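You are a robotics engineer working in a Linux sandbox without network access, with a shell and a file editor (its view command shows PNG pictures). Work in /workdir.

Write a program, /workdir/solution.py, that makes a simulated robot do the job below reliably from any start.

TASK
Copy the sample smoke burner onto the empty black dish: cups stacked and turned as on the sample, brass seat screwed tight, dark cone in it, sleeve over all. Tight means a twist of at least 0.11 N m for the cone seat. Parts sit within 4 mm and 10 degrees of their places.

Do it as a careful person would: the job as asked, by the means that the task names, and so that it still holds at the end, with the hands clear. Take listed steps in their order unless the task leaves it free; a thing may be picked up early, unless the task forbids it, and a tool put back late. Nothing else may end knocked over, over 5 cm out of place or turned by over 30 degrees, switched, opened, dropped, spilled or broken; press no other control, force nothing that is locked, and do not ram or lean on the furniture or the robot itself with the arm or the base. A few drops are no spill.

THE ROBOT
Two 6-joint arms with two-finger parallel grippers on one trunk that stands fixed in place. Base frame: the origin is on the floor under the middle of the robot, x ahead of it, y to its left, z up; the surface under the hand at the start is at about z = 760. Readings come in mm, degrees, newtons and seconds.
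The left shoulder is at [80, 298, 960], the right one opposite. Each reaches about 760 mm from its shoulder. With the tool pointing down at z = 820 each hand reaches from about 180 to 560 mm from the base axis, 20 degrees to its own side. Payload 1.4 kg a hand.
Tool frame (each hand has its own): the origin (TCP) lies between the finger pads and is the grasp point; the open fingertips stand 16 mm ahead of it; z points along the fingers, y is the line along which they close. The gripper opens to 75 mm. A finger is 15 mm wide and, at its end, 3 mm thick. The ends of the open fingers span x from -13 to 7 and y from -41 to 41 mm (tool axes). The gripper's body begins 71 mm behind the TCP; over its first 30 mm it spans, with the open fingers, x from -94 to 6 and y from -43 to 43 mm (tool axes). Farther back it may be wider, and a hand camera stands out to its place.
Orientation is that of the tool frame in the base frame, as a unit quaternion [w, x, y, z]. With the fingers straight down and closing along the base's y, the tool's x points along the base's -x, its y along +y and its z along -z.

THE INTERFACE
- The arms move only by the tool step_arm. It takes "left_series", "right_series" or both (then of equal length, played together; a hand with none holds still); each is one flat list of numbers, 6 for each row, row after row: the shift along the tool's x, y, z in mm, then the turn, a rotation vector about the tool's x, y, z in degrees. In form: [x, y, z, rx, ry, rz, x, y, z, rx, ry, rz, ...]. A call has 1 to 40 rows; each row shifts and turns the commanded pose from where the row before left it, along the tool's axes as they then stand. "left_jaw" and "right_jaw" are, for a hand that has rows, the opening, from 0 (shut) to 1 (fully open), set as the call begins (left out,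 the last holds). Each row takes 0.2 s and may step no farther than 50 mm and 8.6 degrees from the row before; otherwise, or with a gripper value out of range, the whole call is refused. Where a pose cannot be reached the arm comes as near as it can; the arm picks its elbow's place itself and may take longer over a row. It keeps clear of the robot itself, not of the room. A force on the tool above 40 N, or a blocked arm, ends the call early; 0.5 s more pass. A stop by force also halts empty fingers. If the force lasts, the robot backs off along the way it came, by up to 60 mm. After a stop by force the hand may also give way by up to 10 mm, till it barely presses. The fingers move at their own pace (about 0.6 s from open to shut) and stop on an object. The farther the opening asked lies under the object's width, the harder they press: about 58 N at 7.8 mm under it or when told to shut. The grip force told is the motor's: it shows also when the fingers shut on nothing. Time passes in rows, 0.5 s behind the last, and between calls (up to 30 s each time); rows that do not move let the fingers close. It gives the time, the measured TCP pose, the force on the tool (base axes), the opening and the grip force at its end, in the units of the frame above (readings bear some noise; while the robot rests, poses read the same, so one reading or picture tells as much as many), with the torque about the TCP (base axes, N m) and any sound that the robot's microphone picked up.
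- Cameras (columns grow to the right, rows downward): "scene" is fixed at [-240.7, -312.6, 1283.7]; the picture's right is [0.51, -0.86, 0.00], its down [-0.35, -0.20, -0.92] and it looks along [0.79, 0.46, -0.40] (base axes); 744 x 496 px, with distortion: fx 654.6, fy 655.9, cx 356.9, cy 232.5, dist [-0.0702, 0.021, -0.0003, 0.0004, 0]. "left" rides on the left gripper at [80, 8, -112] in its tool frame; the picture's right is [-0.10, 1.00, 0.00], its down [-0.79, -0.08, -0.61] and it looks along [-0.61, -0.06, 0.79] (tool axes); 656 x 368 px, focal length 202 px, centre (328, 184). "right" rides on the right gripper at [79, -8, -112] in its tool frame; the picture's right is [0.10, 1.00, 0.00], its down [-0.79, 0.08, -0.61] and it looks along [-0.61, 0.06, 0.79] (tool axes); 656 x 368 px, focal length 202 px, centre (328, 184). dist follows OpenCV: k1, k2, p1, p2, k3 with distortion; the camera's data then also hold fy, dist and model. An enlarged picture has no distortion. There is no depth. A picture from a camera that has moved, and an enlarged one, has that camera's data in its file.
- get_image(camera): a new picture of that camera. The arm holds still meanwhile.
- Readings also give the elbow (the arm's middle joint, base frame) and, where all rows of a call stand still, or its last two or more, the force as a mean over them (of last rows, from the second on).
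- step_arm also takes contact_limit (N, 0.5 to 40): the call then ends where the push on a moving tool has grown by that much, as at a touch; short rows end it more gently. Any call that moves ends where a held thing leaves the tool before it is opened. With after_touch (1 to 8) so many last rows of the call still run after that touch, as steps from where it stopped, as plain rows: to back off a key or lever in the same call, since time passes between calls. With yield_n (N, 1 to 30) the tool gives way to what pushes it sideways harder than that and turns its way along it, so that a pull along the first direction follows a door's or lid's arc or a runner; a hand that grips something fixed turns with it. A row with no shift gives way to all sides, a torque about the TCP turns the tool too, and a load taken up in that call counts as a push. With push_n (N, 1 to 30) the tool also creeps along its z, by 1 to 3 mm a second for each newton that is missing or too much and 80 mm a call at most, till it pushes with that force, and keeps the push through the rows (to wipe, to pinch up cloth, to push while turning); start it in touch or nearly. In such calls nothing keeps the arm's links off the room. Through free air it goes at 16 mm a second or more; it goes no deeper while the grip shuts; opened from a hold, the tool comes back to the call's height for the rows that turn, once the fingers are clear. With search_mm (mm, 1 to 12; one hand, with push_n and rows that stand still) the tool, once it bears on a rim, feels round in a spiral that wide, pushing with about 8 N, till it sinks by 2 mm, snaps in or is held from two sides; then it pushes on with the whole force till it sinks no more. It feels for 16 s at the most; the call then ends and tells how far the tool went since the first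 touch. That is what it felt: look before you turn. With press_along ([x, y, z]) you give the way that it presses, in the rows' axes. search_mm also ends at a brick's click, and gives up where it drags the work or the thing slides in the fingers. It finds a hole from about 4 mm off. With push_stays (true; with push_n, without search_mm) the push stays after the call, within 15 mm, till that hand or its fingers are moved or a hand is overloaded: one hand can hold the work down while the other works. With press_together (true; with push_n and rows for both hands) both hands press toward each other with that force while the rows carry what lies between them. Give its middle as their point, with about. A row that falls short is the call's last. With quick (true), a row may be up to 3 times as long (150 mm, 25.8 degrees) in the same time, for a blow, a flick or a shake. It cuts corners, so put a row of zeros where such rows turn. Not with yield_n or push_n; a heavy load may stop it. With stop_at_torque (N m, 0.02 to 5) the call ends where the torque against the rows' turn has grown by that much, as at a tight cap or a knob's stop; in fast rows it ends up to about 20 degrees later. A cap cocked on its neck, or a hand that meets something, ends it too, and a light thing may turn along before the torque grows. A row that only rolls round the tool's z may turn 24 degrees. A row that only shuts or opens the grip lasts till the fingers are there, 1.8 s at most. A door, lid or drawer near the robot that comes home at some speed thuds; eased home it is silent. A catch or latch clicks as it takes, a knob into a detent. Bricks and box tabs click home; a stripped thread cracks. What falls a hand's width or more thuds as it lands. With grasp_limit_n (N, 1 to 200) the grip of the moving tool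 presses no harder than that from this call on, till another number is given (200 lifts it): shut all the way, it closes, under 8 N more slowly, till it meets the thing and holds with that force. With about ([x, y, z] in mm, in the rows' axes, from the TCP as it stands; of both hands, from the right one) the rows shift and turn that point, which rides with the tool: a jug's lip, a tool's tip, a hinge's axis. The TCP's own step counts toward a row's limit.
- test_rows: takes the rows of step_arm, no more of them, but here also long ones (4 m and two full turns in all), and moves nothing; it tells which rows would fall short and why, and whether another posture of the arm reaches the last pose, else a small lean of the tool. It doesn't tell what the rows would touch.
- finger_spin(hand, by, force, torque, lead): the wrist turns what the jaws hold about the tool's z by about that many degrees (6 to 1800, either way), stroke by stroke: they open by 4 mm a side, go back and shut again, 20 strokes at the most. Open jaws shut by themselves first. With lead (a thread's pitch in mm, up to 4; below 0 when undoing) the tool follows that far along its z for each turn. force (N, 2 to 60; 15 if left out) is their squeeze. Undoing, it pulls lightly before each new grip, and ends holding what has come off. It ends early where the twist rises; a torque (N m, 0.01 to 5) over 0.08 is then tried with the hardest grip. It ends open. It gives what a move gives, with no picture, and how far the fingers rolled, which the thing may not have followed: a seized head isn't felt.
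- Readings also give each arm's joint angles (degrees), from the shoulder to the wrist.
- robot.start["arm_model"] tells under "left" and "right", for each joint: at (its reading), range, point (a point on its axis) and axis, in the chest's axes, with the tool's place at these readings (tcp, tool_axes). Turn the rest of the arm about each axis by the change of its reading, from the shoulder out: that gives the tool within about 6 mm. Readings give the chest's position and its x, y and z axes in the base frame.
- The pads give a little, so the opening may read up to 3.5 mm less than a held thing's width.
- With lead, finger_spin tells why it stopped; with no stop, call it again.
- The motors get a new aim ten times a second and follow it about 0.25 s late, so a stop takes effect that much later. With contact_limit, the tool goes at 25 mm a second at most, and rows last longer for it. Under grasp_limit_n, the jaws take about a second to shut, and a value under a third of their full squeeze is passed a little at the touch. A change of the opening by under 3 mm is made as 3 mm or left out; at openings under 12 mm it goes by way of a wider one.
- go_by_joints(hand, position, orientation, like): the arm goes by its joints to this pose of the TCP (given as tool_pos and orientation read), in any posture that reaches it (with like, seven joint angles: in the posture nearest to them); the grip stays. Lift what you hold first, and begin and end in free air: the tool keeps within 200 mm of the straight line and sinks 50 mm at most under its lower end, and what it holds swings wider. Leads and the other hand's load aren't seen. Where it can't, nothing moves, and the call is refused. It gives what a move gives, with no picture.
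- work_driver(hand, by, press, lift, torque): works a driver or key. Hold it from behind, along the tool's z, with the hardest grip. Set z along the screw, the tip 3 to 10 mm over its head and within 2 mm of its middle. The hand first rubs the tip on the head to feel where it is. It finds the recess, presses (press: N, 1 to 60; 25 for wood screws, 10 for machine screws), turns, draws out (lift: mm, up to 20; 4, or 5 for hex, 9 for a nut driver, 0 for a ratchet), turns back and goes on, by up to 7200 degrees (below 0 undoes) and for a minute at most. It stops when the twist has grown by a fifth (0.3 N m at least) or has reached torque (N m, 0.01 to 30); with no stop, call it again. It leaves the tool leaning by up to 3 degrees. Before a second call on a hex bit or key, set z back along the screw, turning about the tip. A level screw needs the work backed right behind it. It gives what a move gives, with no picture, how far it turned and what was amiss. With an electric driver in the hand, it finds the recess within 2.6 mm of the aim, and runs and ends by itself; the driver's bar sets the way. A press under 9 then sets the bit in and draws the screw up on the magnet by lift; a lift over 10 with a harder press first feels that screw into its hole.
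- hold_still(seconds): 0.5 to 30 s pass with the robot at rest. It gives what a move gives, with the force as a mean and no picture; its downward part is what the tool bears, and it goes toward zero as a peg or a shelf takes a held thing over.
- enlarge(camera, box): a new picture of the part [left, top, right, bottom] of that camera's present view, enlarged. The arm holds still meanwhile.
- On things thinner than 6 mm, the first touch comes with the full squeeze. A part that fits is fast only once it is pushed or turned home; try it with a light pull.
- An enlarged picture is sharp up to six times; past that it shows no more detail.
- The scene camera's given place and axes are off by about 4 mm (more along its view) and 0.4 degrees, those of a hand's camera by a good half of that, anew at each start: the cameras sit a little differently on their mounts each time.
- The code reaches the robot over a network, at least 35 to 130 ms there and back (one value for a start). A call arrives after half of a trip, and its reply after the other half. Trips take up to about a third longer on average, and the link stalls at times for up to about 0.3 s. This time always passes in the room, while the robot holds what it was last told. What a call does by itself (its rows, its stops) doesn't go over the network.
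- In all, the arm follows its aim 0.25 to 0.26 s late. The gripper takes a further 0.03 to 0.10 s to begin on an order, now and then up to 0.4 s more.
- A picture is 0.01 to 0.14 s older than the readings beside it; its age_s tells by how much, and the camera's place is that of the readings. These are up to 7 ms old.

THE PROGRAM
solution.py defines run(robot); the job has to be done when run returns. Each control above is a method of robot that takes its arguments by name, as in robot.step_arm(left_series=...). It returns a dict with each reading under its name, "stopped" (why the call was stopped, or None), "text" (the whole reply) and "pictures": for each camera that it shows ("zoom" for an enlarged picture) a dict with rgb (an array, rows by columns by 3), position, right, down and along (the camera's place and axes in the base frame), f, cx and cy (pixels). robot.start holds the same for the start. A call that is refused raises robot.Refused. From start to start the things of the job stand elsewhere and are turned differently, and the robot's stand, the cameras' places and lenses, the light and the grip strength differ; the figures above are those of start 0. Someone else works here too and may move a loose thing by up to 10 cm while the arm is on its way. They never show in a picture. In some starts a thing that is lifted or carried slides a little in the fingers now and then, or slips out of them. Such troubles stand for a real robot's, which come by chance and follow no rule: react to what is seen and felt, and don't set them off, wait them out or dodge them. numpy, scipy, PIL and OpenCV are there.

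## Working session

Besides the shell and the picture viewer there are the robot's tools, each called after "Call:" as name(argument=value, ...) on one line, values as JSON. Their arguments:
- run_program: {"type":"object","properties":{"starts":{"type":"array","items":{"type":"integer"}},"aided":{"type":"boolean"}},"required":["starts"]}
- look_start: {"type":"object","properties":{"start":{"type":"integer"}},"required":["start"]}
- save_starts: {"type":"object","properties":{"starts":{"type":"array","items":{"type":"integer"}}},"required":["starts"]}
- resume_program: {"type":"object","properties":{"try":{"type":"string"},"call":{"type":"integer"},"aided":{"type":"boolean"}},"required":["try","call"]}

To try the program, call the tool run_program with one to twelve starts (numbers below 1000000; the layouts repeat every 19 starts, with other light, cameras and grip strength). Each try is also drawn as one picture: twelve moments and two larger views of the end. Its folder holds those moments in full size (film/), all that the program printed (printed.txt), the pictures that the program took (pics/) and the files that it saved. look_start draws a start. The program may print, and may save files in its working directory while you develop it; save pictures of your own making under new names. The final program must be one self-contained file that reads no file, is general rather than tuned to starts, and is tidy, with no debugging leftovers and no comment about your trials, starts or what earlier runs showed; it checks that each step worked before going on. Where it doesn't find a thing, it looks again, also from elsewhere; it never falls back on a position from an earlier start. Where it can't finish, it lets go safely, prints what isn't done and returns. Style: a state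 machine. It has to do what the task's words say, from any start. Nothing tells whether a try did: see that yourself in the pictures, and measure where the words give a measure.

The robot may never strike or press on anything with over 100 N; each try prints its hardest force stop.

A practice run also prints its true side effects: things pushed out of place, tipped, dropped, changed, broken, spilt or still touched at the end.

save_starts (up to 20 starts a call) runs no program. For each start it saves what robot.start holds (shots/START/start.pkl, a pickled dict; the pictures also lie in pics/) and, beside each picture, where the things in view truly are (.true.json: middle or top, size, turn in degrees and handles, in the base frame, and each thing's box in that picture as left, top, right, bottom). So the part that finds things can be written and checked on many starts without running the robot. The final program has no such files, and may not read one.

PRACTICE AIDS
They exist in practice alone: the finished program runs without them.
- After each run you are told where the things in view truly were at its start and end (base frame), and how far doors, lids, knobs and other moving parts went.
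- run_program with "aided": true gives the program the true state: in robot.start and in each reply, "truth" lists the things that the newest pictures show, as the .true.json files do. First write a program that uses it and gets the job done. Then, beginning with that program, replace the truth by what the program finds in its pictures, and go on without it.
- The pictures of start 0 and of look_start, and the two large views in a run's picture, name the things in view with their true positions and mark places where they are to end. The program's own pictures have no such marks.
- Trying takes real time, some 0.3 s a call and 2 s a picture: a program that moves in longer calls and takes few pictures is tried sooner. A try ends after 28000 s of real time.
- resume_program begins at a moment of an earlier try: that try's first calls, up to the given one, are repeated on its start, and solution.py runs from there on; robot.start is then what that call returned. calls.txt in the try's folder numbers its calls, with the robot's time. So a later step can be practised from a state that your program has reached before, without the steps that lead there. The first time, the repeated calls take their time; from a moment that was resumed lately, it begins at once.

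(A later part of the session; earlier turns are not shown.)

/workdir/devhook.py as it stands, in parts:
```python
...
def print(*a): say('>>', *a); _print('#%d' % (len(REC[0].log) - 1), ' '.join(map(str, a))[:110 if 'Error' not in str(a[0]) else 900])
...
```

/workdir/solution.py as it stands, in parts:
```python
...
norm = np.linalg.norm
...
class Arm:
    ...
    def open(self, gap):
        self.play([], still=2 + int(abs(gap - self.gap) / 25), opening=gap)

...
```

Call:
run_program(starts=[74,75,76,77,78,79,80,81,82,83,84,85])

```text
start 74: the program ran to its end; ended at 880 s after 584 calls; force stops 0; side effects: none; picture: runs/035_start74/film.png
truly, at the start (base frame, mm): burner dish middle [430.0, 43.0, 809.0], turned -86.0 degrees; large leaf cup middle [300.0, -46.0, 772.0], turned -74.0 degrees; medium leaf cup middle [337.0, 225.0, 772.0], turned 33.0 degrees; small leaf cup middle [289.0, 84.0, 772.0], turned -96.0 degrees; backflow cone middle [457.0, -63.0, 776.0], turned 53.0 degrees; wind sleeve middle [458.0, -194.0, 830.0], turned -178.0 degrees; cone seat middle [346.0, -243.0, 769.0], turned -146.0 degrees; sample burner middle [458.0, 217.0, 846.0], turned -92.0 degrees; tub lid middle [610.0, -180.0, 817.0], turned 85.0 degrees; incense cone middle [582.0, -168.0, 783.0], turned -70.0 degrees; incense cone middle [580.0, -187.0, 783.0], turned -110.0 degrees; incense cone middle [584.0, -148.0, 783.0], turned -30.0 degrees; incense cone middle [579.0, -206.0, 783.0], turned -150.0 degrees; incense cone middle [601.0, -169.0, 783.0], turned 130.0 degrees; incense cone middle [600.0, -189.0, 783.0], turned 90.0 degrees; incense cone middle [603.0, -150.0, 783.0], turned 170.0 degrees
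truly, at the end (base frame, mm): burner dish middle [431.0, 43.0, 809.0], turned -87.0 degrees; large leaf cup middle [432.0, 23.0, 790.0], turned -88.0 degrees; medium leaf cup middle [414.0, 43.0, 814.0], turned -178.0 degrees; small leaf cup middle [431.0, 57.0, 838.0], turned 92.0 degrees; backflow cone middle [432.0, 44.0, 880.0], turned 70.0 degrees; wind sleeve middle [432.0, 44.0, 838.0], turned -130.0 degrees; cone seat middle [431.0, 43.0, 859.0], turned -98.0 degrees; sample burner middle [458.0, 217.0, 846.0], turned -92.0 degrees; incense cone middle [579.0, -206.0, 783.0], turned -150.0 degrees; incense cone middle [580.0, -187.0, 783.0], turned -110.0 degrees; incense cone middle [632.0, -432.0, 782.0], turned 30.0 degrees; incense cone middle [598.0, -208.0, 783.0], turned 50.0 degrees; tub lid middle [610.0, -180.0, 817.0], turned 85.0 degrees; incense cone middle [635.0, -453.0, 778.0], turned -112.0 degrees; incense cone middle [582.0, -168.0, 783.0], turned -70.0 degrees; incense cone middle [600.0, -189.0, 783.0], turned 90.0 degrees
truly, parts that move: ink pad lid turns from 0 (shut) to 170 (open) degrees: -0 at the start, -0 to -0 on the way, -0 at the end
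twist on the seat (N m): 0.06 0.08 0.11 0.14 0.17 0.16 0.19 0.19
the burner is built

start 75: the program ran to its end; ended at 828 s after 578 calls; force stops 0; side effects: none; picture: runs/035_start75/film.png
truly, at the start (base frame, mm): burner dish middle [435.0, 86.0, 809.0], turned -100.0 degrees; large leaf cup middle [309.0, -125.0, 772.0], turned 118.0 degrees; medium leaf cup middle [264.0, 195.0, 772.0], turned 37.0 degrees; small leaf cup middle [323.0, 30.0, 772.0], turned 86.0 degrees; backflow cone middle [291.0, 330.0, 776.0], turned -151.0 degrees; wind sleeve middle [453.0, -157.0, 830.0], turned -159.0 degrees; cone seat middle [353.0, -34.0, 769.0], turned -179.0 degrees; incense cone middle [578.0, -156.0, 783.0], turned -150.0 degrees; sample burner middle [454.0, 274.0, 846.0], turned -96.0 degrees; incense cone middle [580.0, -137.0, 783.0], turned -110.0 degrees; incense cone middle [598.0, -158.0, 783.0], turned 50.0 degrees; incense cone middle [632.0, -383.0, 782.0], turned 30.0 degrees; incense cone middle [634.0, -403.0, 778.0], turned -112.0 degrees; tub lid middle [610.0, -130.0, 817.0], turned 85.0 degrees; incense cone middle [599.0, -139.0, 783.0], turned 90.0 degrees; incense cone middle [582.0, -118.0, 783.0], turned -70.0 degrees
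truly, at the end (base frame, mm): burner dish middle [436.0, 87.0, 809.0], turned -100.0 degrees; large leaf cup middle [432.0, 67.0, 790.0], turned -101.0 degrees; medium leaf cup middle [419.0, 90.0, 814.0], turned 169.0 degrees; small leaf cup middle [438.0, 100.0, 838.0], turned 79.0 degrees; backflow cone middle [436.0, 88.0, 880.0], turned 119.0 degrees; wind sleeve middle [435.0, 85.0, 838.0], turned -142.0 degrees; cone seat middle [436.0, 87.0, 859.0], turned -142.0 degrees; sample burner middle [454.0, 274.0, 846.0], turned -96.0 degrees; incense cone middle [632.0, -383.0, 782.0], turned 30.0 degrees; incense cone middle [634.0, -403.0, 778.0], turned -112.0 degrees; incense cone middle [639.0, -423.0, 776.0], turned 80.0 degrees; incense cone middle [639.0, -444.0, 778.0], turned -111.0 degrees; incense cone middle [650.0, -384.0, 782.0], turned -28.0 degrees; incense cone middle [578.0, -156.0, 783.0], turned -150.0 degrees; incense cone middle [654.0, -402.0, 781.0], turned 45.0 degrees; incense cone middle [644.0, -464.0, 776.0], turned -44.0 degrees
truly, parts that move: ink pad lid turns from 0 (shut) to 170 (open) degrees: -0 at the start, -0 to -0 on the way, -0 at the end
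twist on the seat (N m): -0.00 0.06 0.11 0.13 0.15 0.13 0.14 0.18 0.23
the burner is built

start 76: the program ran to its end; ended at 791 s after 578 calls; force stops 0; side effects: none; picture: runs/035_start76/film.png
truly, at the start (base frame, mm): burner dish middle [485.0, 90.0, 809.0], turned -92.0 degrees; large leaf cup middle [371.0, 37.0, 772.0], turned -99.0 degrees; medium leaf cup middle [354.0, 214.0, 772.0], turned 179.0 degrees; small leaf cup middle [359.0, 115.0, 772.0], turned -174.0 degrees; backflow cone middle [357.0, 298.0, 776.0], turned -98.0 degrees; wind sleeve middle [510.0, -60.0, 830.0], turned 90.0 degrees; cone seat middle [369.0, -39.0, 769.0], turned -44.0 degrees; sample burner middle [482.0, 266.0, 846.0], turned -103.0 degrees; incense cone middle [682.0, -383.0, 782.0], turned 30.0 degrees
truly, at the end (base frame, mm): burner dish middle [485.0, 92.0, 809.0], turned -91.0 degrees; large leaf cup middle [484.0, 72.0, 790.0], turned -92.0 degrees; medium leaf cup middle [468.0, 92.0, 814.0], turned 177.0 degrees; small leaf cup middle [485.0, 105.0, 838.0], turned 88.0 degrees; backflow cone middle [485.0, 91.0, 880.0], turned -111.0 degrees; wind sleeve middle [484.0, 91.0, 838.0], turned 97.0 degrees; cone seat middle [485.0, 92.0, 859.0], turned 14.0 degrees; sample burner middle [482.0, 266.0, 846.0], turned -103.0 degrees
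truly, parts that move: ink pad lid turns from 0 (shut) to 170 (open) degrees: -0 at the start, -0 to -0 on the way, -0 at the end
fetch: the teal cup is not where it was
twist on the seat (N m): 0.04 0.09 0.08 0.13 0.15 0.16 0.18
the burner is built

start 77: the program ran to its end; ended at 1077 s after 773 calls; force stops 0; side effects: none; picture: runs/035_start77/film.png
truly, at the start (base frame, mm): burner dish middle [528.0, 46.0, 809.0], turned -89.0 degrees; large leaf cup middle [408.0, -172.0, 772.0], turned 129.0 degrees; medium leaf cup middle [386.0, 263.0, 772.0], turned 91.0 degrees; small leaf cup middle [440.0, 164.0, 772.0], turned 68.0 degrees; backflow cone middle [417.0, 99.0, 776.0], turned -29.0 degrees; wind sleeve middle [544.0, -126.0, 830.0], turned 97.0 degrees; cone seat middle [413.0, -86.0, 769.0], turned 23.0 degrees; sample burner middle [571.0, 218.0, 846.0], turned -86.0 degrees
truly, at the end (base frame, mm): burner dish middle [526.0, 45.0, 809.0], turned -89.0 degrees; large leaf cup middle [527.0, 25.0, 790.0], turned -89.0 degrees; medium leaf cup middle [510.0, 45.0, 814.0], turned -179.0 degrees; small leaf cup middle [527.0, 59.0, 838.0], turned 90.0 degrees; backflow cone middle [527.0, 45.0, 880.0], turned -28.0 degrees; wind sleeve middle [525.0, 44.0, 838.0], turned 120.0 degrees; cone seat middle [526.0, 45.0, 859.0], turned 139.0 degrees; sample burner middle [571.0, 218.0, 846.0], turned -86.0 degrees
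truly, parts that move: ink pad lid turns from 0 (shut) to 170 (open) degrees: -0 at the start, -0 to -0 on the way, -0 at the end
start_seat: the left arm stopped early (stopped in row 5 (left hand): the held thing left the tool; the commanded pose is now the measured one)
fetch: the seat is not where it was
twist on the seat (N m): -0.03 0.05 0.07 0.04 0.08 0.06 0.13 0.16 0.13 0.11 0.14 0.16
twist on the seat (N m): 0.02 0.12 0.12 0.09 0.18 0.21
the burner is built

start 78: the program ran to its end; ended at 982 s after 684 calls; force stops 0; side effects: none; picture: runs/035_start78/film.png
truly, at the start (base frame, mm): burner dish middle [438.0, -63.0, 809.0], turned -84.0 degrees; large leaf cup middle [352.0, -227.0, 772.0], turned -99.0 degrees; medium leaf cup middle [334.0, 76.0, 772.0], turned 136.0 degrees; small leaf cup middle [355.0, -383.0, 772.0], turned -109.0 degrees; backflow cone middle [400.0, 78.0, 776.0], turned 88.0 degrees; wind sleeve middle [465.0, -307.0, 830.0], turned 95.0 degrees; cone seat middle [475.0, -191.0, 769.0], turned -161.0 degrees; sample burner middle [496.0, 131.0, 846.0], turned -94.0 degrees; reject bowl middle [605.0, -100.0, 794.0], turned 90.0 degrees; broken cone middle [599.0, -91.0, 781.0], turned 140.0 degrees; incense cone middle [584.0, -248.0, 783.0], turned -30.0 degrees; broken cone middle [609.0, -110.0, 779.0], turned 90.0 degrees; incense cone middle [582.0, -268.0, 783.0], turned -70.0 degrees; tub lid middle [610.0, -280.0, 817.0], turned 85.0 degrees; incense cone middle [580.0, -287.0, 783.0], turned -110.0 degrees; incense cone middle [603.0, -250.0, 783.0], turned 170.0 degrees
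truly, at the end (base frame, mm): burner dish middle [439.0, -63.0, 809.0], turned -85.0 degrees; large leaf cup middle [440.0, -83.0, 790.0], turned -85.0 degrees; medium leaf cup middle [422.0, -65.0, 814.0], turned -176.0 degrees; small leaf cup middle [438.0, -49.0, 838.0], turned 94.0 degrees; backflow cone middle [438.0, -64.0, 880.0], turned 44.0 degrees; wind sleeve middle [439.0, -63.0, 838.0], turned 124.0 degrees; cone seat middle [439.0, -63.0, 859.0], turned -68.0 degrees; incense cone middle [579.0, -306.0, 783.0], turned -150.0 degrees; incense cone middle [580.0, -287.0, 783.0], turned -110.0 degrees; sample burner middle [496.0, 131.0, 846.0], turned -94.0 degrees; tub lid middle [610.0, -280.0, 817.0], turned 85.0 degrees; incense cone middle [582.0, -268.0, 783.0], turned -70.0 degrees; incense cone middle [598.0, -308.0, 783.0], turned 50.0 degrees; incense cone middle [584.0, -248.0, 783.0], turned -30.0 degrees; incense cone middle [600.0, -289.0, 783.0], turned 90.0 degrees; incense cone middle [601.0, -269.0, 783.0], turned 130.0 degrees
truly, parts that move: ink pad lid turns from 0 (shut) to 170 (open) degrees: -0 at the start, -0 to -0 on the way, -0 at the end
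stack_cup: the right arm stopped early (stopped in row 6 (right hand): the held thing left the tool; the commanded pose is now the measured one)
fetch: the right arm stopped early (stopped in row 5 (right hand): the held thing left the tool; the commanded pose is now the measured one)
twist on the seat (N m): 0.13 0.08 0.11 0.09 0.13 0.14 0.20 0.22
the burner is built

start 79: the program ran to its end; ended at 909 s after 643 calls; force stops 0; side effects: none; picture: runs/035_start79/film.png
truly, at the start (base frame, mm): burner dish middle [493.0, -22.0, 809.0], turned -84.0 degrees; large leaf cup middle [377.0, -210.0, 772.0], turned 2.0 degrees; medium leaf cup middle [415.0, 181.0, 772.0], turned -85.0 degrees; small leaf cup middle [371.0, 75.0, 772.0], turned 139.0 degrees; backflow cone middle [384.0, -30.0, 776.0], turned 142.0 degrees; wind sleeve middle [520.0, -244.0, 830.0], turned 0.0 degrees; cone seat middle [380.0, -111.0, 769.0], turned -34.0 degrees
truly, at the end (base frame, mm): burner dish middle [495.0, -22.0, 809.0], turned -84.0 degrees; large leaf cup middle [498.0, -41.0, 790.0], turned -84.0 degrees; medium leaf cup middle [479.0, -24.0, 814.0], turned -174.0 degrees; small leaf cup middle [495.0, -8.0, 838.0], turned 95.0 degrees; backflow cone middle [495.0, -22.0, 880.0], turned 137.0 degrees; wind sleeve middle [494.0, -22.0, 838.0], turned 1.0 degrees; cone seat middle [495.0, -22.0, 859.0], turned -18.0 degrees; sample burner middle [527.0, 152.0, 846.0], turned -89.0 degrees; incense cone middle [628.0, -256.0, 783.0], turned -150.0 degrees; incense cone middle [630.0, -237.0, 783.0], turned -110.0 degrees
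truly, parts that move: ink pad lid turns from 0 (shut) to 170 (open) degrees: -0 at the start, -0 to -0 on the way, -0 at the end
twist on the seat (N m): 0.08 0.10 0.11 0.12 0.12 0.11 0.15 0.15 0.21 0.15 0.16 0.23
twist on the seat (N m): 0.15 0.25 0.22
the burner is built

start 80: the program ran to its end; ended at 986 s after 731 calls; force stops 0; side effects: none; picture: runs/035_start80/film.png
truly, at the start (base frame, mm): burner dish middle [500.0, -2.0, 809.0], turned -90.0 degrees; large leaf cup middle [383.0, -143.0, 772.0], turned -47.0 degrees; medium leaf cup middle [365.0, 167.0, 772.0], turned 12.0 degrees; small leaf cup middle [383.0, 30.0, 772.0], turned -39.0 degrees; backflow cone middle [362.0, 91.0, 776.0], turned -145.0 degrees; wind sleeve middle [502.0, -186.0, 830.0], turned 88.0 degrees; cone seat middle [381.0, -37.0, 769.0], turned -105.0 degrees; sample burner middle [508.0, 170.0, 846.0], turned -89.0 degrees
truly, at the end (base frame, mm): burner dish middle [504.0, -2.0, 809.0], turned -93.0 degrees; large leaf cup middle [503.0, -22.0, 790.0], turned -93.0 degrees; medium leaf cup middle [487.0, -1.0, 814.0], turned 177.0 degrees; small leaf cup middle [505.0, 12.0, 838.0], turned 87.0 degrees; backflow cone middle [504.0, -1.0, 880.0], turned -141.0 degrees; wind sleeve middle [503.0, -2.0, 838.0], turned 106.0 degrees; cone seat middle [504.0, -2.0, 859.0], turned -101.0 degrees; sample burner middle [508.0, 170.0, 846.0], turned -89.0 degrees; incense cone middle [628.0, -256.0, 783.0], turned -150.0 degrees
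truly, parts that move: ink pad lid turns from 0 (shut) to 170 (open) degrees: -0 at the start, -0 to -0 on the way, -0 at the end
twist on the seat (N m): 0.04 0.05 0.11 0.11 0.14 0.19 0.18
the burner is built

start 81: the program ran to its end; ended at 862 s after 611 calls; force stops 0; side effects: none; picture: runs/035_start81/film.png
truly, at the start (base frame, mm): burner dish middle [540.0, -118.0, 809.0], turned -95.0 degrees; large leaf cup middle [421.0, -187.0, 772.0], turned -178.0 degrees; medium leaf cup middle [417.0, 67.0, 772.0], turned -41.0 degrees; small leaf cup middle [419.0, -95.0, 772.0], turned 168.0 degrees; backflow cone middle [437.0, -21.0, 776.0], turned 143.0 degrees; wind sleeve middle [547.0, -306.0, 830.0], turned 81.0 degrees; cone seat middle [432.0, -265.0, 769.0], turned -153.0 degrees; sample burner middle [555.0, 65.0, 846.0], turned -79.0 degrees; incense cone middle [684.0, -298.0, 783.0], turned -30.0 degrees; incense cone middle [682.0, -318.0, 783.0], turned -70.0 degrees; incense cone middle [680.0, -337.0, 783.0], turned -110.0 degrees; tub lid middle [710.0, -330.0, 817.0], turned 85.0 degrees; incense cone middle [678.0, -356.0, 783.0], turned -150.0 degrees
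truly, at the end (base frame, mm): burner dish middle [541.0, -118.0, 809.0], turned -95.0 degrees; large leaf cup middle [538.0, -138.0, 790.0], turned -96.0 degrees; medium leaf cup middle [524.0, -117.0, 814.0], turned 174.0 degrees; small leaf cup middle [542.0, -105.0, 838.0], turned 84.0 degrees; backflow cone middle [541.0, -119.0, 880.0], turned 126.0 degrees; wind sleeve middle [539.0, -119.0, 838.0], turned 89.0 degrees; cone seat middle [541.0, -118.0, 859.0], turned -172.0 degrees
truly, parts that move: ink pad lid turns from 0 (shut) to 170 (open) degrees: -0 at the start, -0 to -0 on the way, -0 at the end
twist on the seat (N m): 0.02 0.04 0.10 0.12 0.11 0.14 0.14 0.16 0.17 0.22
set_cone: the cone does not go into the seat
the burner is built

start 82: the program ran to its end; ended at 1521 s after 1167 calls; force stops 0; side effects: none; picture: runs/035_start82/film.png
truly, at the start (base frame, mm): burner dish middle [428.0, -79.0, 809.0], turned -88.0 degrees; large leaf cup middle [303.0, -76.0, 772.0], turned -114.0 degrees; medium leaf cup middle [294.0, 95.0, 772.0], turned -137.0 degrees; small leaf cup middle [280.0, -169.0, 772.0], turned 78.0 degrees; backflow cone middle [264.0, -2.0, 776.0], turned 80.0 degrees; wind sleeve middle [401.0, -252.0, 830.0], turned -28.0 degrees; cone seat middle [314.0, 2.0, 769.0], turned -116.0 degrees; sample burner middle [418.0, 108.0, 846.0], turned -93.0 degrees; reject bowl middle [605.0, -100.0, 794.0], turned 90.0 degrees; broken cone middle [599.0, -91.0, 781.0], turned 140.0 degrees; broken cone middle [609.0, -110.0, 779.0], turned 90.0 degrees; incense cone middle [584.0, -248.0, 783.0], turned -30.0 degrees; incense cone middle [582.0, -268.0, 783.0], turned -70.0 degrees; ink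 pad lid middle [666.0, 135.0, 778.0], turned to -0.0 degrees (shut 0.0, open 170.0); tub lid middle [610.0, -280.0, 817.0], turned 85.0 degrees; incense cone middle [580.0, -287.0, 783.0], turned -110.0 degrees
truly, at the end (base frame, mm): burner dish middle [429.0, -80.0, 809.0], turned -87.0 degrees; large leaf cup middle [431.0, -100.0, 790.0], turned -85.0 degrees; medium leaf cup middle [412.0, -81.0, 814.0], turned -178.0 degrees; small leaf cup middle [429.0, -66.0, 838.0], turned 92.0 degrees; backflow cone middle [429.0, -80.0, 880.0], turned 42.0 degrees; wind sleeve middle [427.0, -81.0, 838.0], turned 4.0 degrees; cone seat middle [429.0, -80.0, 859.0], turned -153.0 degrees; sample burner middle [418.0, 108.0, 846.0], turned -93.0 degrees; incense cone middle [580.0, -287.0, 783.0], turned -110.0 degrees; tub lid middle [610.0, -280.0, 817.0], turned 85.0 degrees; incense cone middle [582.0, -268.0, 783.0], turned -70.0 degrees; incense cone middle [584.0, -248.0, 783.0], turned -30.0 degrees; packed tub middle [610.0, -280.0, 789.0], turned 85.0 degrees; incense cone middle [603.0, -250.0, 783.0], turned 170.0 degrees; incense cone middle [622.0, -252.0, 783.0], turned 10.0 degrees; incense cone middle [640.0, -273.0, 783.0], turned 170.0 degrees
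truly, parts that move: ink pad lid turns from 0 (shut) to 170 (open) degrees: -0 at the start, -0 to -0 on the way, -0 at the end
stack_cup: the right arm stopped early (stopped in row 9 (right hand): the held thing left the tool; the commanded pose is now the measured one)
check_part: the green cup is not on the dish
search: cannot find the green cup
search: cannot find the green cup
search: cannot find the green cup
pick_up: something is in the left hand's way
search: the left arm stopped early (stopped in row 4 (left hand): the held thing left the tool; the commanded pose is now the measured one)
pick_up: no hand can get at the fallen green cup
start_seat: the right arm stopped early (stopped in row 5 (right hand): the held thing left the tool; the commanded pose is now the measured one)
twist on the seat (N m): 0.10 0.14 0.16 0.15 0.12 0.20 0.17
the burner is built

start 83: the program ran to its end; ended at 849 s after 589 calls; force stops 0; side effects: none; picture: runs/035_start83/film.png
truly, at the start (base frame, mm): burner dish middle [436.0, -39.0, 809.0], turned -92.0 degrees; large leaf cup middle [321.0, -56.0, 772.0], turned -84.0 degrees; medium leaf cup middle [340.0, 145.0, 772.0], turned -177.0 degrees; small leaf cup middle [316.0, 21.0, 772.0], turned -90.0 degrees; backflow cone middle [266.0, 65.0, 776.0], turned -125.0 degrees; wind sleeve middle [422.0, -214.0, 830.0], turned -58.0 degrees; cone seat middle [329.0, 78.0, 769.0], turned 90.0 degrees; sample burner middle [494.0, 167.0, 846.0], turned -92.0 degrees; incense cone middle [578.0, -256.0, 783.0], turned -150.0 degrees; incense cone middle [632.0, -483.0, 782.0], turned 30.0 degrees; incense cone middle [634.0, -503.0, 778.0], turned -112.0 degrees; incense cone middle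 [580.0, -237.0, 783.0], turned -110.0 degrees; incense cone middle [598.0, -258.0, 783.0], turned 50.0 degrees; tub lid middle [610.0, -230.0, 817.0], turned 85.0 degrees; incense cone middle [639.0, -523.0, 776.0], turned 80.0 degrees; incense cone middle [650.0, -484.0, 782.0], turned -28.0 degrees
truly, at the end (base frame, mm): burner dish middle [437.0, -39.0, 809.0], turned -92.0 degrees; large leaf cup middle [436.0, -59.0, 790.0], turned -92.0 degrees; medium leaf cup middle [420.0, -39.0, 814.0], turned 178.0 degrees; small leaf cup middle [437.0, -25.0, 838.0], turned 87.0 degrees; backflow cone middle [436.0, -40.0, 880.0], turned -155.0 degrees; wind sleeve middle [435.0, -39.0, 838.0], turned -32.0 degrees; cone seat middle [437.0, -39.0, 859.0], turned 113.0 degrees; sample burner middle [494.0, 167.0, 846.0], turned -92.0 degrees; incense cone middle [578.0, -256.0, 783.0], turned -150.0 degrees; incense cone middle [580.0, -237.0, 783.0], turned -110.0 degrees; tub lid middle [610.0, -230.0, 817.0], turned 85.0 degrees; incense cone middle [598.0, -258.0, 783.0], turned 50.0 degrees; incense cone middle [582.0, -218.0, 783.0], turned -70.0 degrees; incense cone middle [599.0, -239.0, 783.0], turned 90.0 degrees; incense cone middle [584.0, -198.0, 783.0], turned -30.0 degrees; packed tub middle [610.0, -230.0, 789.0], turned 85.0 degrees
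truly, parts that move: ink pad lid turns from 0 (shut) to 170 (open) degrees: -0 at the start, -0 to -0 on the way, -0 at the end
twist on the seat (N m): 0.07 0.14 0.10 0.12 0.17 0.17
the burner is built

start 84: the program ran to its end; ended at 910 s after 625 calls; force stops 0; side effects: none; picture: runs/035_start84/film.png
truly, at the start (base frame, mm): burner dish middle [442.0, -2.0, 809.0], turned -88.0 degrees; large leaf cup middle [303.0, -61.0, 772.0], turned 44.0 degrees; medium leaf cup middle [331.0, 117.0, 772.0], turned -12.0 degrees; small leaf cup middle [306.0, 42.0, 772.0], turned -79.0 degrees; backflow cone middle [363.0, 170.0, 776.0], turned -10.0 degrees; wind sleeve middle [450.0, -157.0, 830.0], turned 87.0 degrees; cone seat middle [323.0, -157.0, 769.0], turned -1.0 degrees; sample burner middle [472.0, 164.0, 846.0], turned -86.0 degrees; broken cone middle [599.0, -41.0, 781.0], turned 140.0 degrees; reject bowl middle [605.0, -50.0, 794.0], turned 90.0 degrees; incense cone middle [584.0, -198.0, 783.0], turned -30.0 degrees; incense cone middle [582.0, -218.0, 783.0], turned -70.0 degrees; incense cone middle [580.0, -237.0, 783.0], turned -110.0 degrees; tub lid middle [610.0, -230.0, 817.0], turned 85.0 degrees; broken cone middle [609.0, -60.0, 779.0], turned 90.0 degrees; incense cone middle [578.0, -256.0, 783.0], turned -150.0 degrees
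truly, at the end (base frame, mm): burner dish middle [442.0, -2.0, 809.0], turned -87.0 degrees; large leaf cup middle [443.0, -22.0, 790.0], turned -88.0 degrees; medium leaf cup middle [425.0, -3.0, 814.0], turned -178.0 degrees; small leaf cup middle [442.0, 12.0, 838.0], turned 92.0 degrees; backflow cone middle [443.0, -3.0, 880.0], turned -36.0 degrees; wind sleeve middle [441.0, -3.0, 838.0], turned 110.0 degrees; cone seat middle [442.0, -2.0, 859.0], turned -19.0 degrees; sample burner middle [472.0, 164.0, 846.0], turned -86.0 degrees; incense cone middle [578.0, -256.0, 783.0], turned -150.0 degrees; incense cone middle [580.0, -237.0, 783.0], turned -110.0 degrees; tub lid middle [610.0, -230.0, 817.0], turned 85.0 degrees; incense cone middle [598.0, -258.0, 783.0], turned 50.0 degrees; incense cone middle [582.0, -218.0, 783.0], turned -70.0 degrees; incense cone middle [599.0, -239.0, 783.0], turned 90.0 degrees; incense cone middle [584.0, -198.0, 783.0], turned -30.0 degrees; packed tub middle [610.0, -230.0, 789.0], turned 85.0 degrees
truly, parts that move: ink pad lid turns from 0 (shut) to 170 (open) degrees: -0 at the start, -0 to -0 on the way, -0 at the end
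fetch: the pink cup is not where it was
twist on the seat (N m): 0.05 0.04 0.10 0.13 0.18 0.13 0.21 0.18
set_cone: the cone does not go into the seat
the burner is built

start 85: the program ran to its end; ended at 876 s after 618 calls; force stops 0; side effects: none; picture: runs/035_start85/film.png
truly, at the start (base frame, mm): burner dish middle [381.0, 112.0, 809.0], turned -92.0 degrees; large leaf cup middle [252.0, 54.0, 772.0], turned 8.0 degrees; medium leaf cup middle [271.0, 296.0, 772.0], turned -118.0 degrees; small leaf cup middle [271.0, 206.0, 772.0], turned 65.0 degrees; backflow cone middle [203.0, 187.0, 776.0], turned -42.0 degrees; wind sleeve middle [379.0, -117.0, 830.0], turned -2.0 degrees; cone seat middle [287.0, -7.0, 769.0], turned -15.0 degrees; incense cone middle [528.0, -156.0, 783.0], turned -150.0 degrees; incense cone middle [582.0, -383.0, 782.0], turned 30.0 degrees; incense cone middle [548.0, -158.0, 783.0], turned 50.0 degrees; incense cone middle [530.0, -137.0, 783.0], turned -110.0 degrees; incense cone middle [584.0, -403.0, 778.0], turned -112.0 degrees; incense cone middle [600.0, -384.0, 782.0], turned -28.0 degrees; tub lid middle [560.0, -130.0, 817.0], turned 85.0 degrees; incense cone middle [567.0, -160.0, 783.0], turned -110.0 degrees; incense cone middle [549.0, -139.0, 783.0], turned 90.0 degrees
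truly, at the end (base frame, mm): burner dish middle [401.0, 16.0, 809.0], turned -93.0 degrees; large leaf cup middle [400.0, -4.0, 790.0], turned -93.0 degrees; medium leaf cup middle [384.0, 16.0, 814.0], turned 176.0 degrees; small leaf cup middle [401.0, 29.0, 838.0], turned 87.0 degrees; backflow cone middle [400.0, 16.0, 880.0], turned 28.0 degrees; wind sleeve middle [399.0, 15.0, 838.0], turned 22.0 degrees; cone seat middle [401.0, 16.0, 859.0], turned -8.0 degrees; sample burner middle [447.0, 271.0, 846.0], turned -95.0 degrees; incense cone middle [582.0, -383.0, 782.0], turned 30.0 degrees; incense cone middle [584.0, -403.0, 778.0], turned -112.0 degrees; incense cone middle [589.0, -423.0, 776.0], turned 80.0 degrees; incense cone middle [589.0, -444.0, 778.0], turned -111.0 degrees; incense cone middle [600.0, -384.0, 782.0], turned -28.0 degrees; incense cone middle [604.0, -402.0, 781.0], turned 45.0 degrees; incense cone middle [594.0, -464.0, 776.0], turned -44.0 degrees; incense cone middle [528.0, -156.0, 783.0], turned -150.0 degrees
truly, parts that move: ink pad lid turns from 0 (shut) to 170 (open) degrees: -0 at the start, -0 to -0 on the way, -0 at the end
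read_dish: the dish is not where it was
fetch: the right arm stopped early (stopped in row 5 (right hand): the held thing left the tool; the commanded pose is now the measured one)
twist on the seat (N m): 0.08 0.15 0.16 0.16 0.17 0.17
the burner is built
```

```bash
cd /workdir && cmp solution.py runs/035_start82/solution.py && echo same-file && python3 - <<'P'
import numpy as np
# dish x y h | large x y h | medium x y h | small x y h | cone x y | sleeve x y | seat x y   (heights all read 790/814/838/880/838/859)
R={74:(431,43,-87,432,23,-88,414,43,-178,431,57,92,432,44,432,44,431,43),
75:(436,87,-100,432,67,-101,419,90,169,438,100,79,436,88,435,85,436,87),
76:(485,92,-91,484,72,-92,468,92,177,485,105,88,485,91,484,91,485,92),
77:(526,45,-89,527,25,-89,510,45,-179,527,59,90,527,45,525,44,526,45),
78:(439,-63,-85,440,-83,-85,422,-65,-176,438,-49,94,438,-64,439,-63,439,-63),
79:(495,-22,-84,498,-41,-84,479,-24,-174,495,-8,95,495,-22,494,-22,495,-22),
80:(504,-2,-93,503,-22,-93,487,-1,177,505,12,87,504,-1,503,-2,504,-2),
81:(541,-118,-95,538,-138,-96,524,-117,174,542,-105,84,541,-119,539,-119,541,-118),
82:(429,-80,-87,431,-100,-85,412,-81,-178,429,-66,92,429,-80,427,-81,429,-80),
83:(437,-39,-92,436,-59,-92,420,-39,178,437,-25,87,436,-40,435,-39,437,-39),
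84:(442,-2,-87,443,-22,-88,425,-3,-178,442,12,92,443,-3,441,-3,442,-2),
85:(401,16,-93,400,-4,-93,384,16,176,401,29,87,400,16,399,15,401,16)}
for s,r in R.items():
    d=np.array(r[:2]); h=r[2]; off=[]; ang=[]
    for k,(rad,dh) in enumerate(((20,0),(17,-90),(13.7,180))):
        x,y,a=r[3+3*k:6+3*k]; t=np.radians(h+dh); off.append(np.linalg.norm([x,y]-d-rad*np.array([np.cos(t),np.sin(t)]))); ang.append(abs((a-h-dh+180)%360-180))
    off+=[np.linalg.norm(r[k:k+2]-d) for k in (12,14,16)]
    print(s,'worst offset %.1f mm, worst turn %d deg'%(max(off),max(ang)))
P
```

```text
same-file
74 worst offset 1.4 mm, worst turn 1 deg
75 worst offset 2.2 mm, worst turn 1 deg
76 worst offset 1.4 mm, worst turn 2 deg
77 worst offset 1.4 mm, worst turn 1 deg
78 worst offset 1.4 mm, worst turn 1 deg
79 worst offset 1.5 mm, worst turn 1 deg
80 worst offset 1.0 mm, worst turn 0 deg
81 worst offset 2.2 mm, worst turn 1 deg
82 worst offset 2.2 mm, worst turn 2 deg
83 worst offset 2.0 mm, worst turn 1 deg
84 worst offset 1.4 mm, worst turn 1 deg
85 worst offset 2.2 mm, worst turn 1 deg
```

View /workdir/runs/035_start82/film.png

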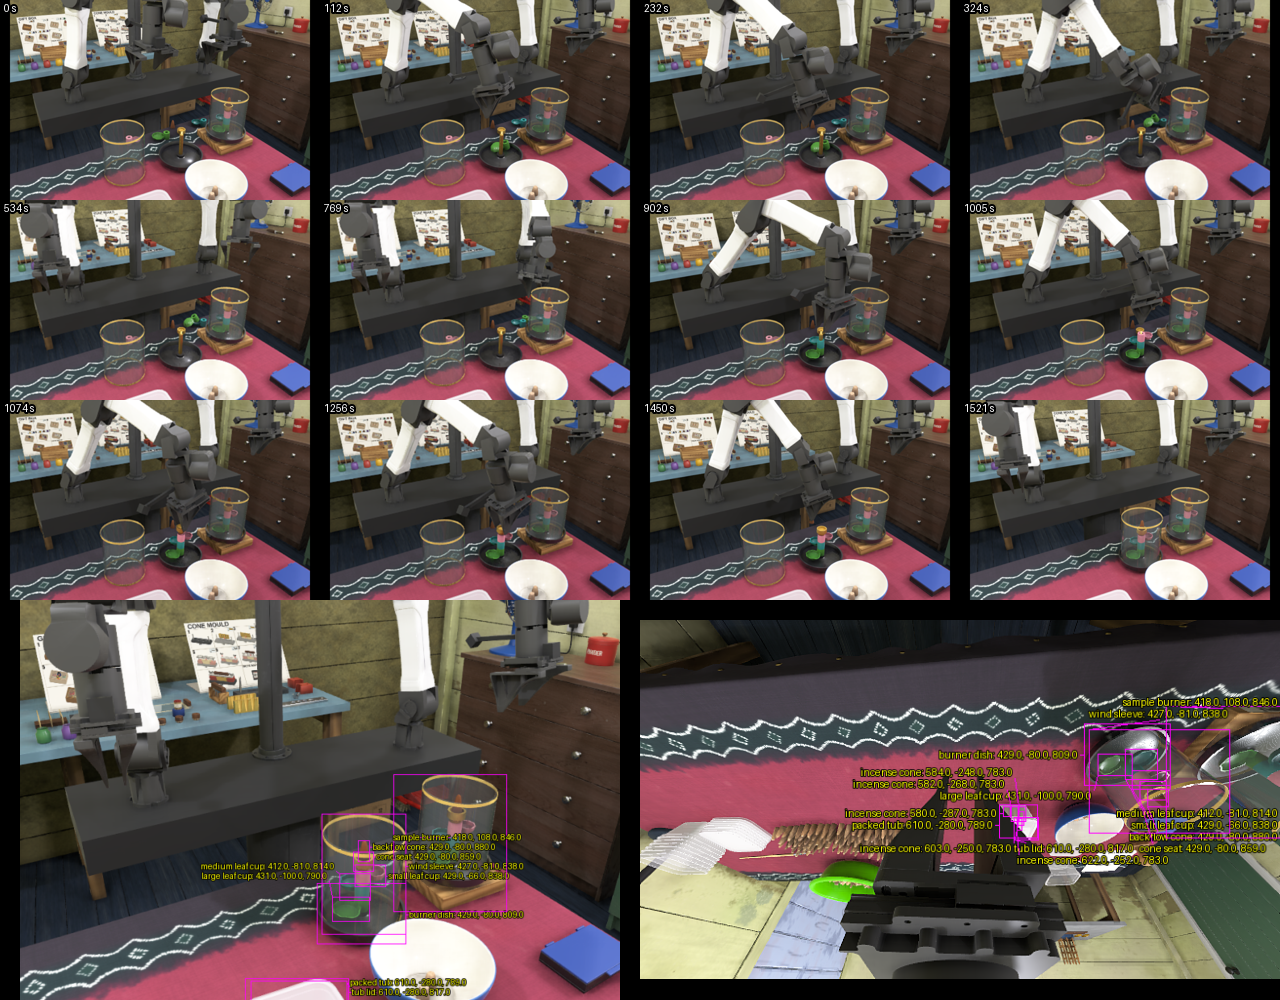

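View /workdir/runs/035_start85/film.png

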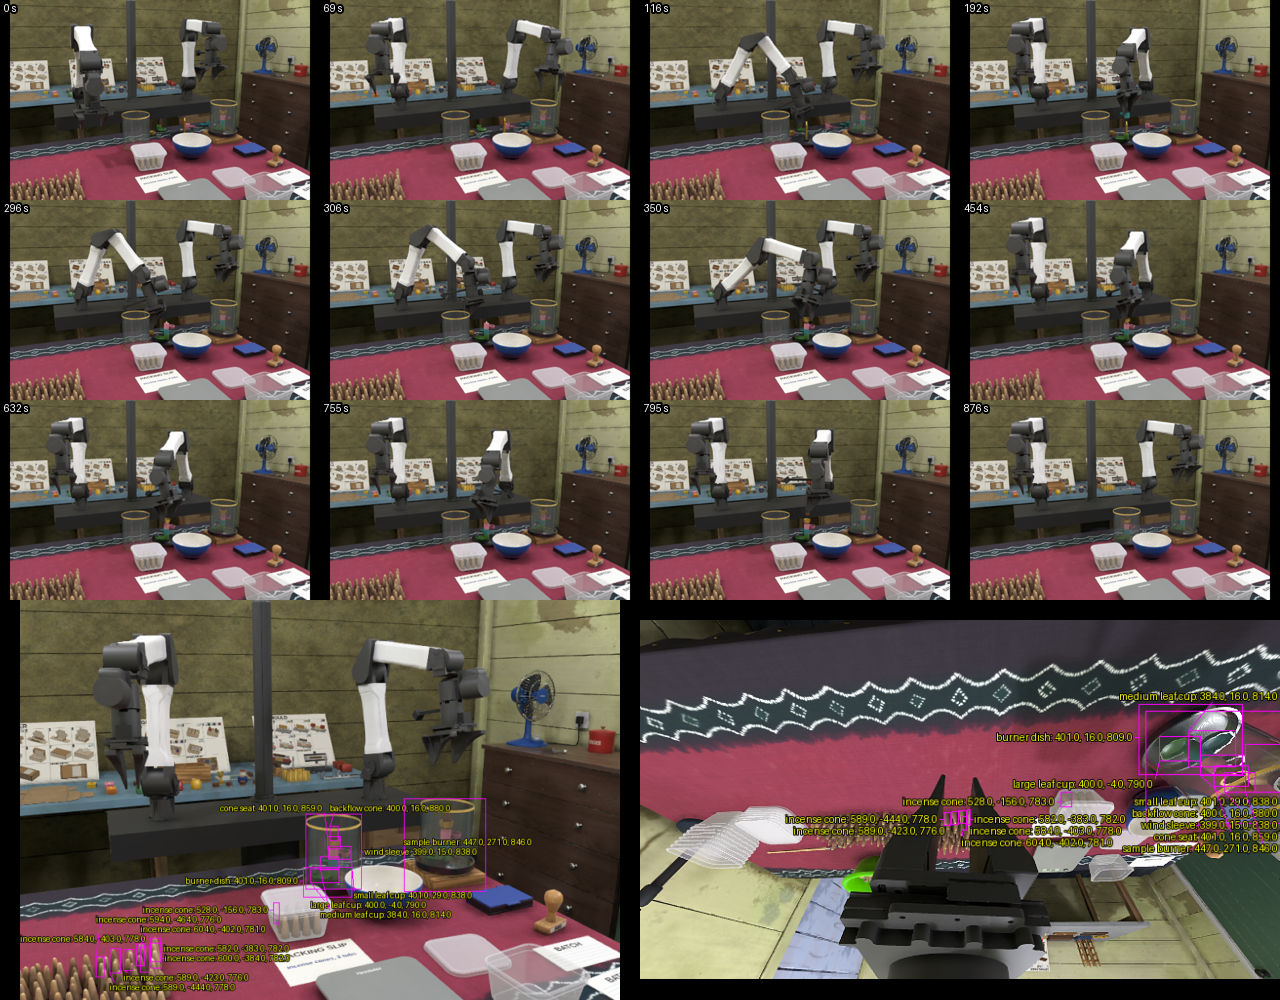

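```bash
cd /workdir && for f in runs/035_start*/solution.py; do cmp -s solution.py $f && echo same || echo "DIFF $f"; done | sort | uniq -c; python3 -c "import ast;ast.parse(open('solution.py').read());print('parses')"; wc -l solution.py; grep -nE "open\(|pickle|np\.load|imread|imwrite|truth" solution.py | head
```

```text
     12 same
parses
2432 solution.py
1005:    def open(self, gap):
1881:            arm.open(FULL_GAP)
2102:        arm.open(opening)
2217:        arm.open(HANDLING["seat"].opening)
2287:        arm.open(HANDLING["seat"].opening)
2399:                arm.open(min(arm.gap + 14, FULL_GAP))
```

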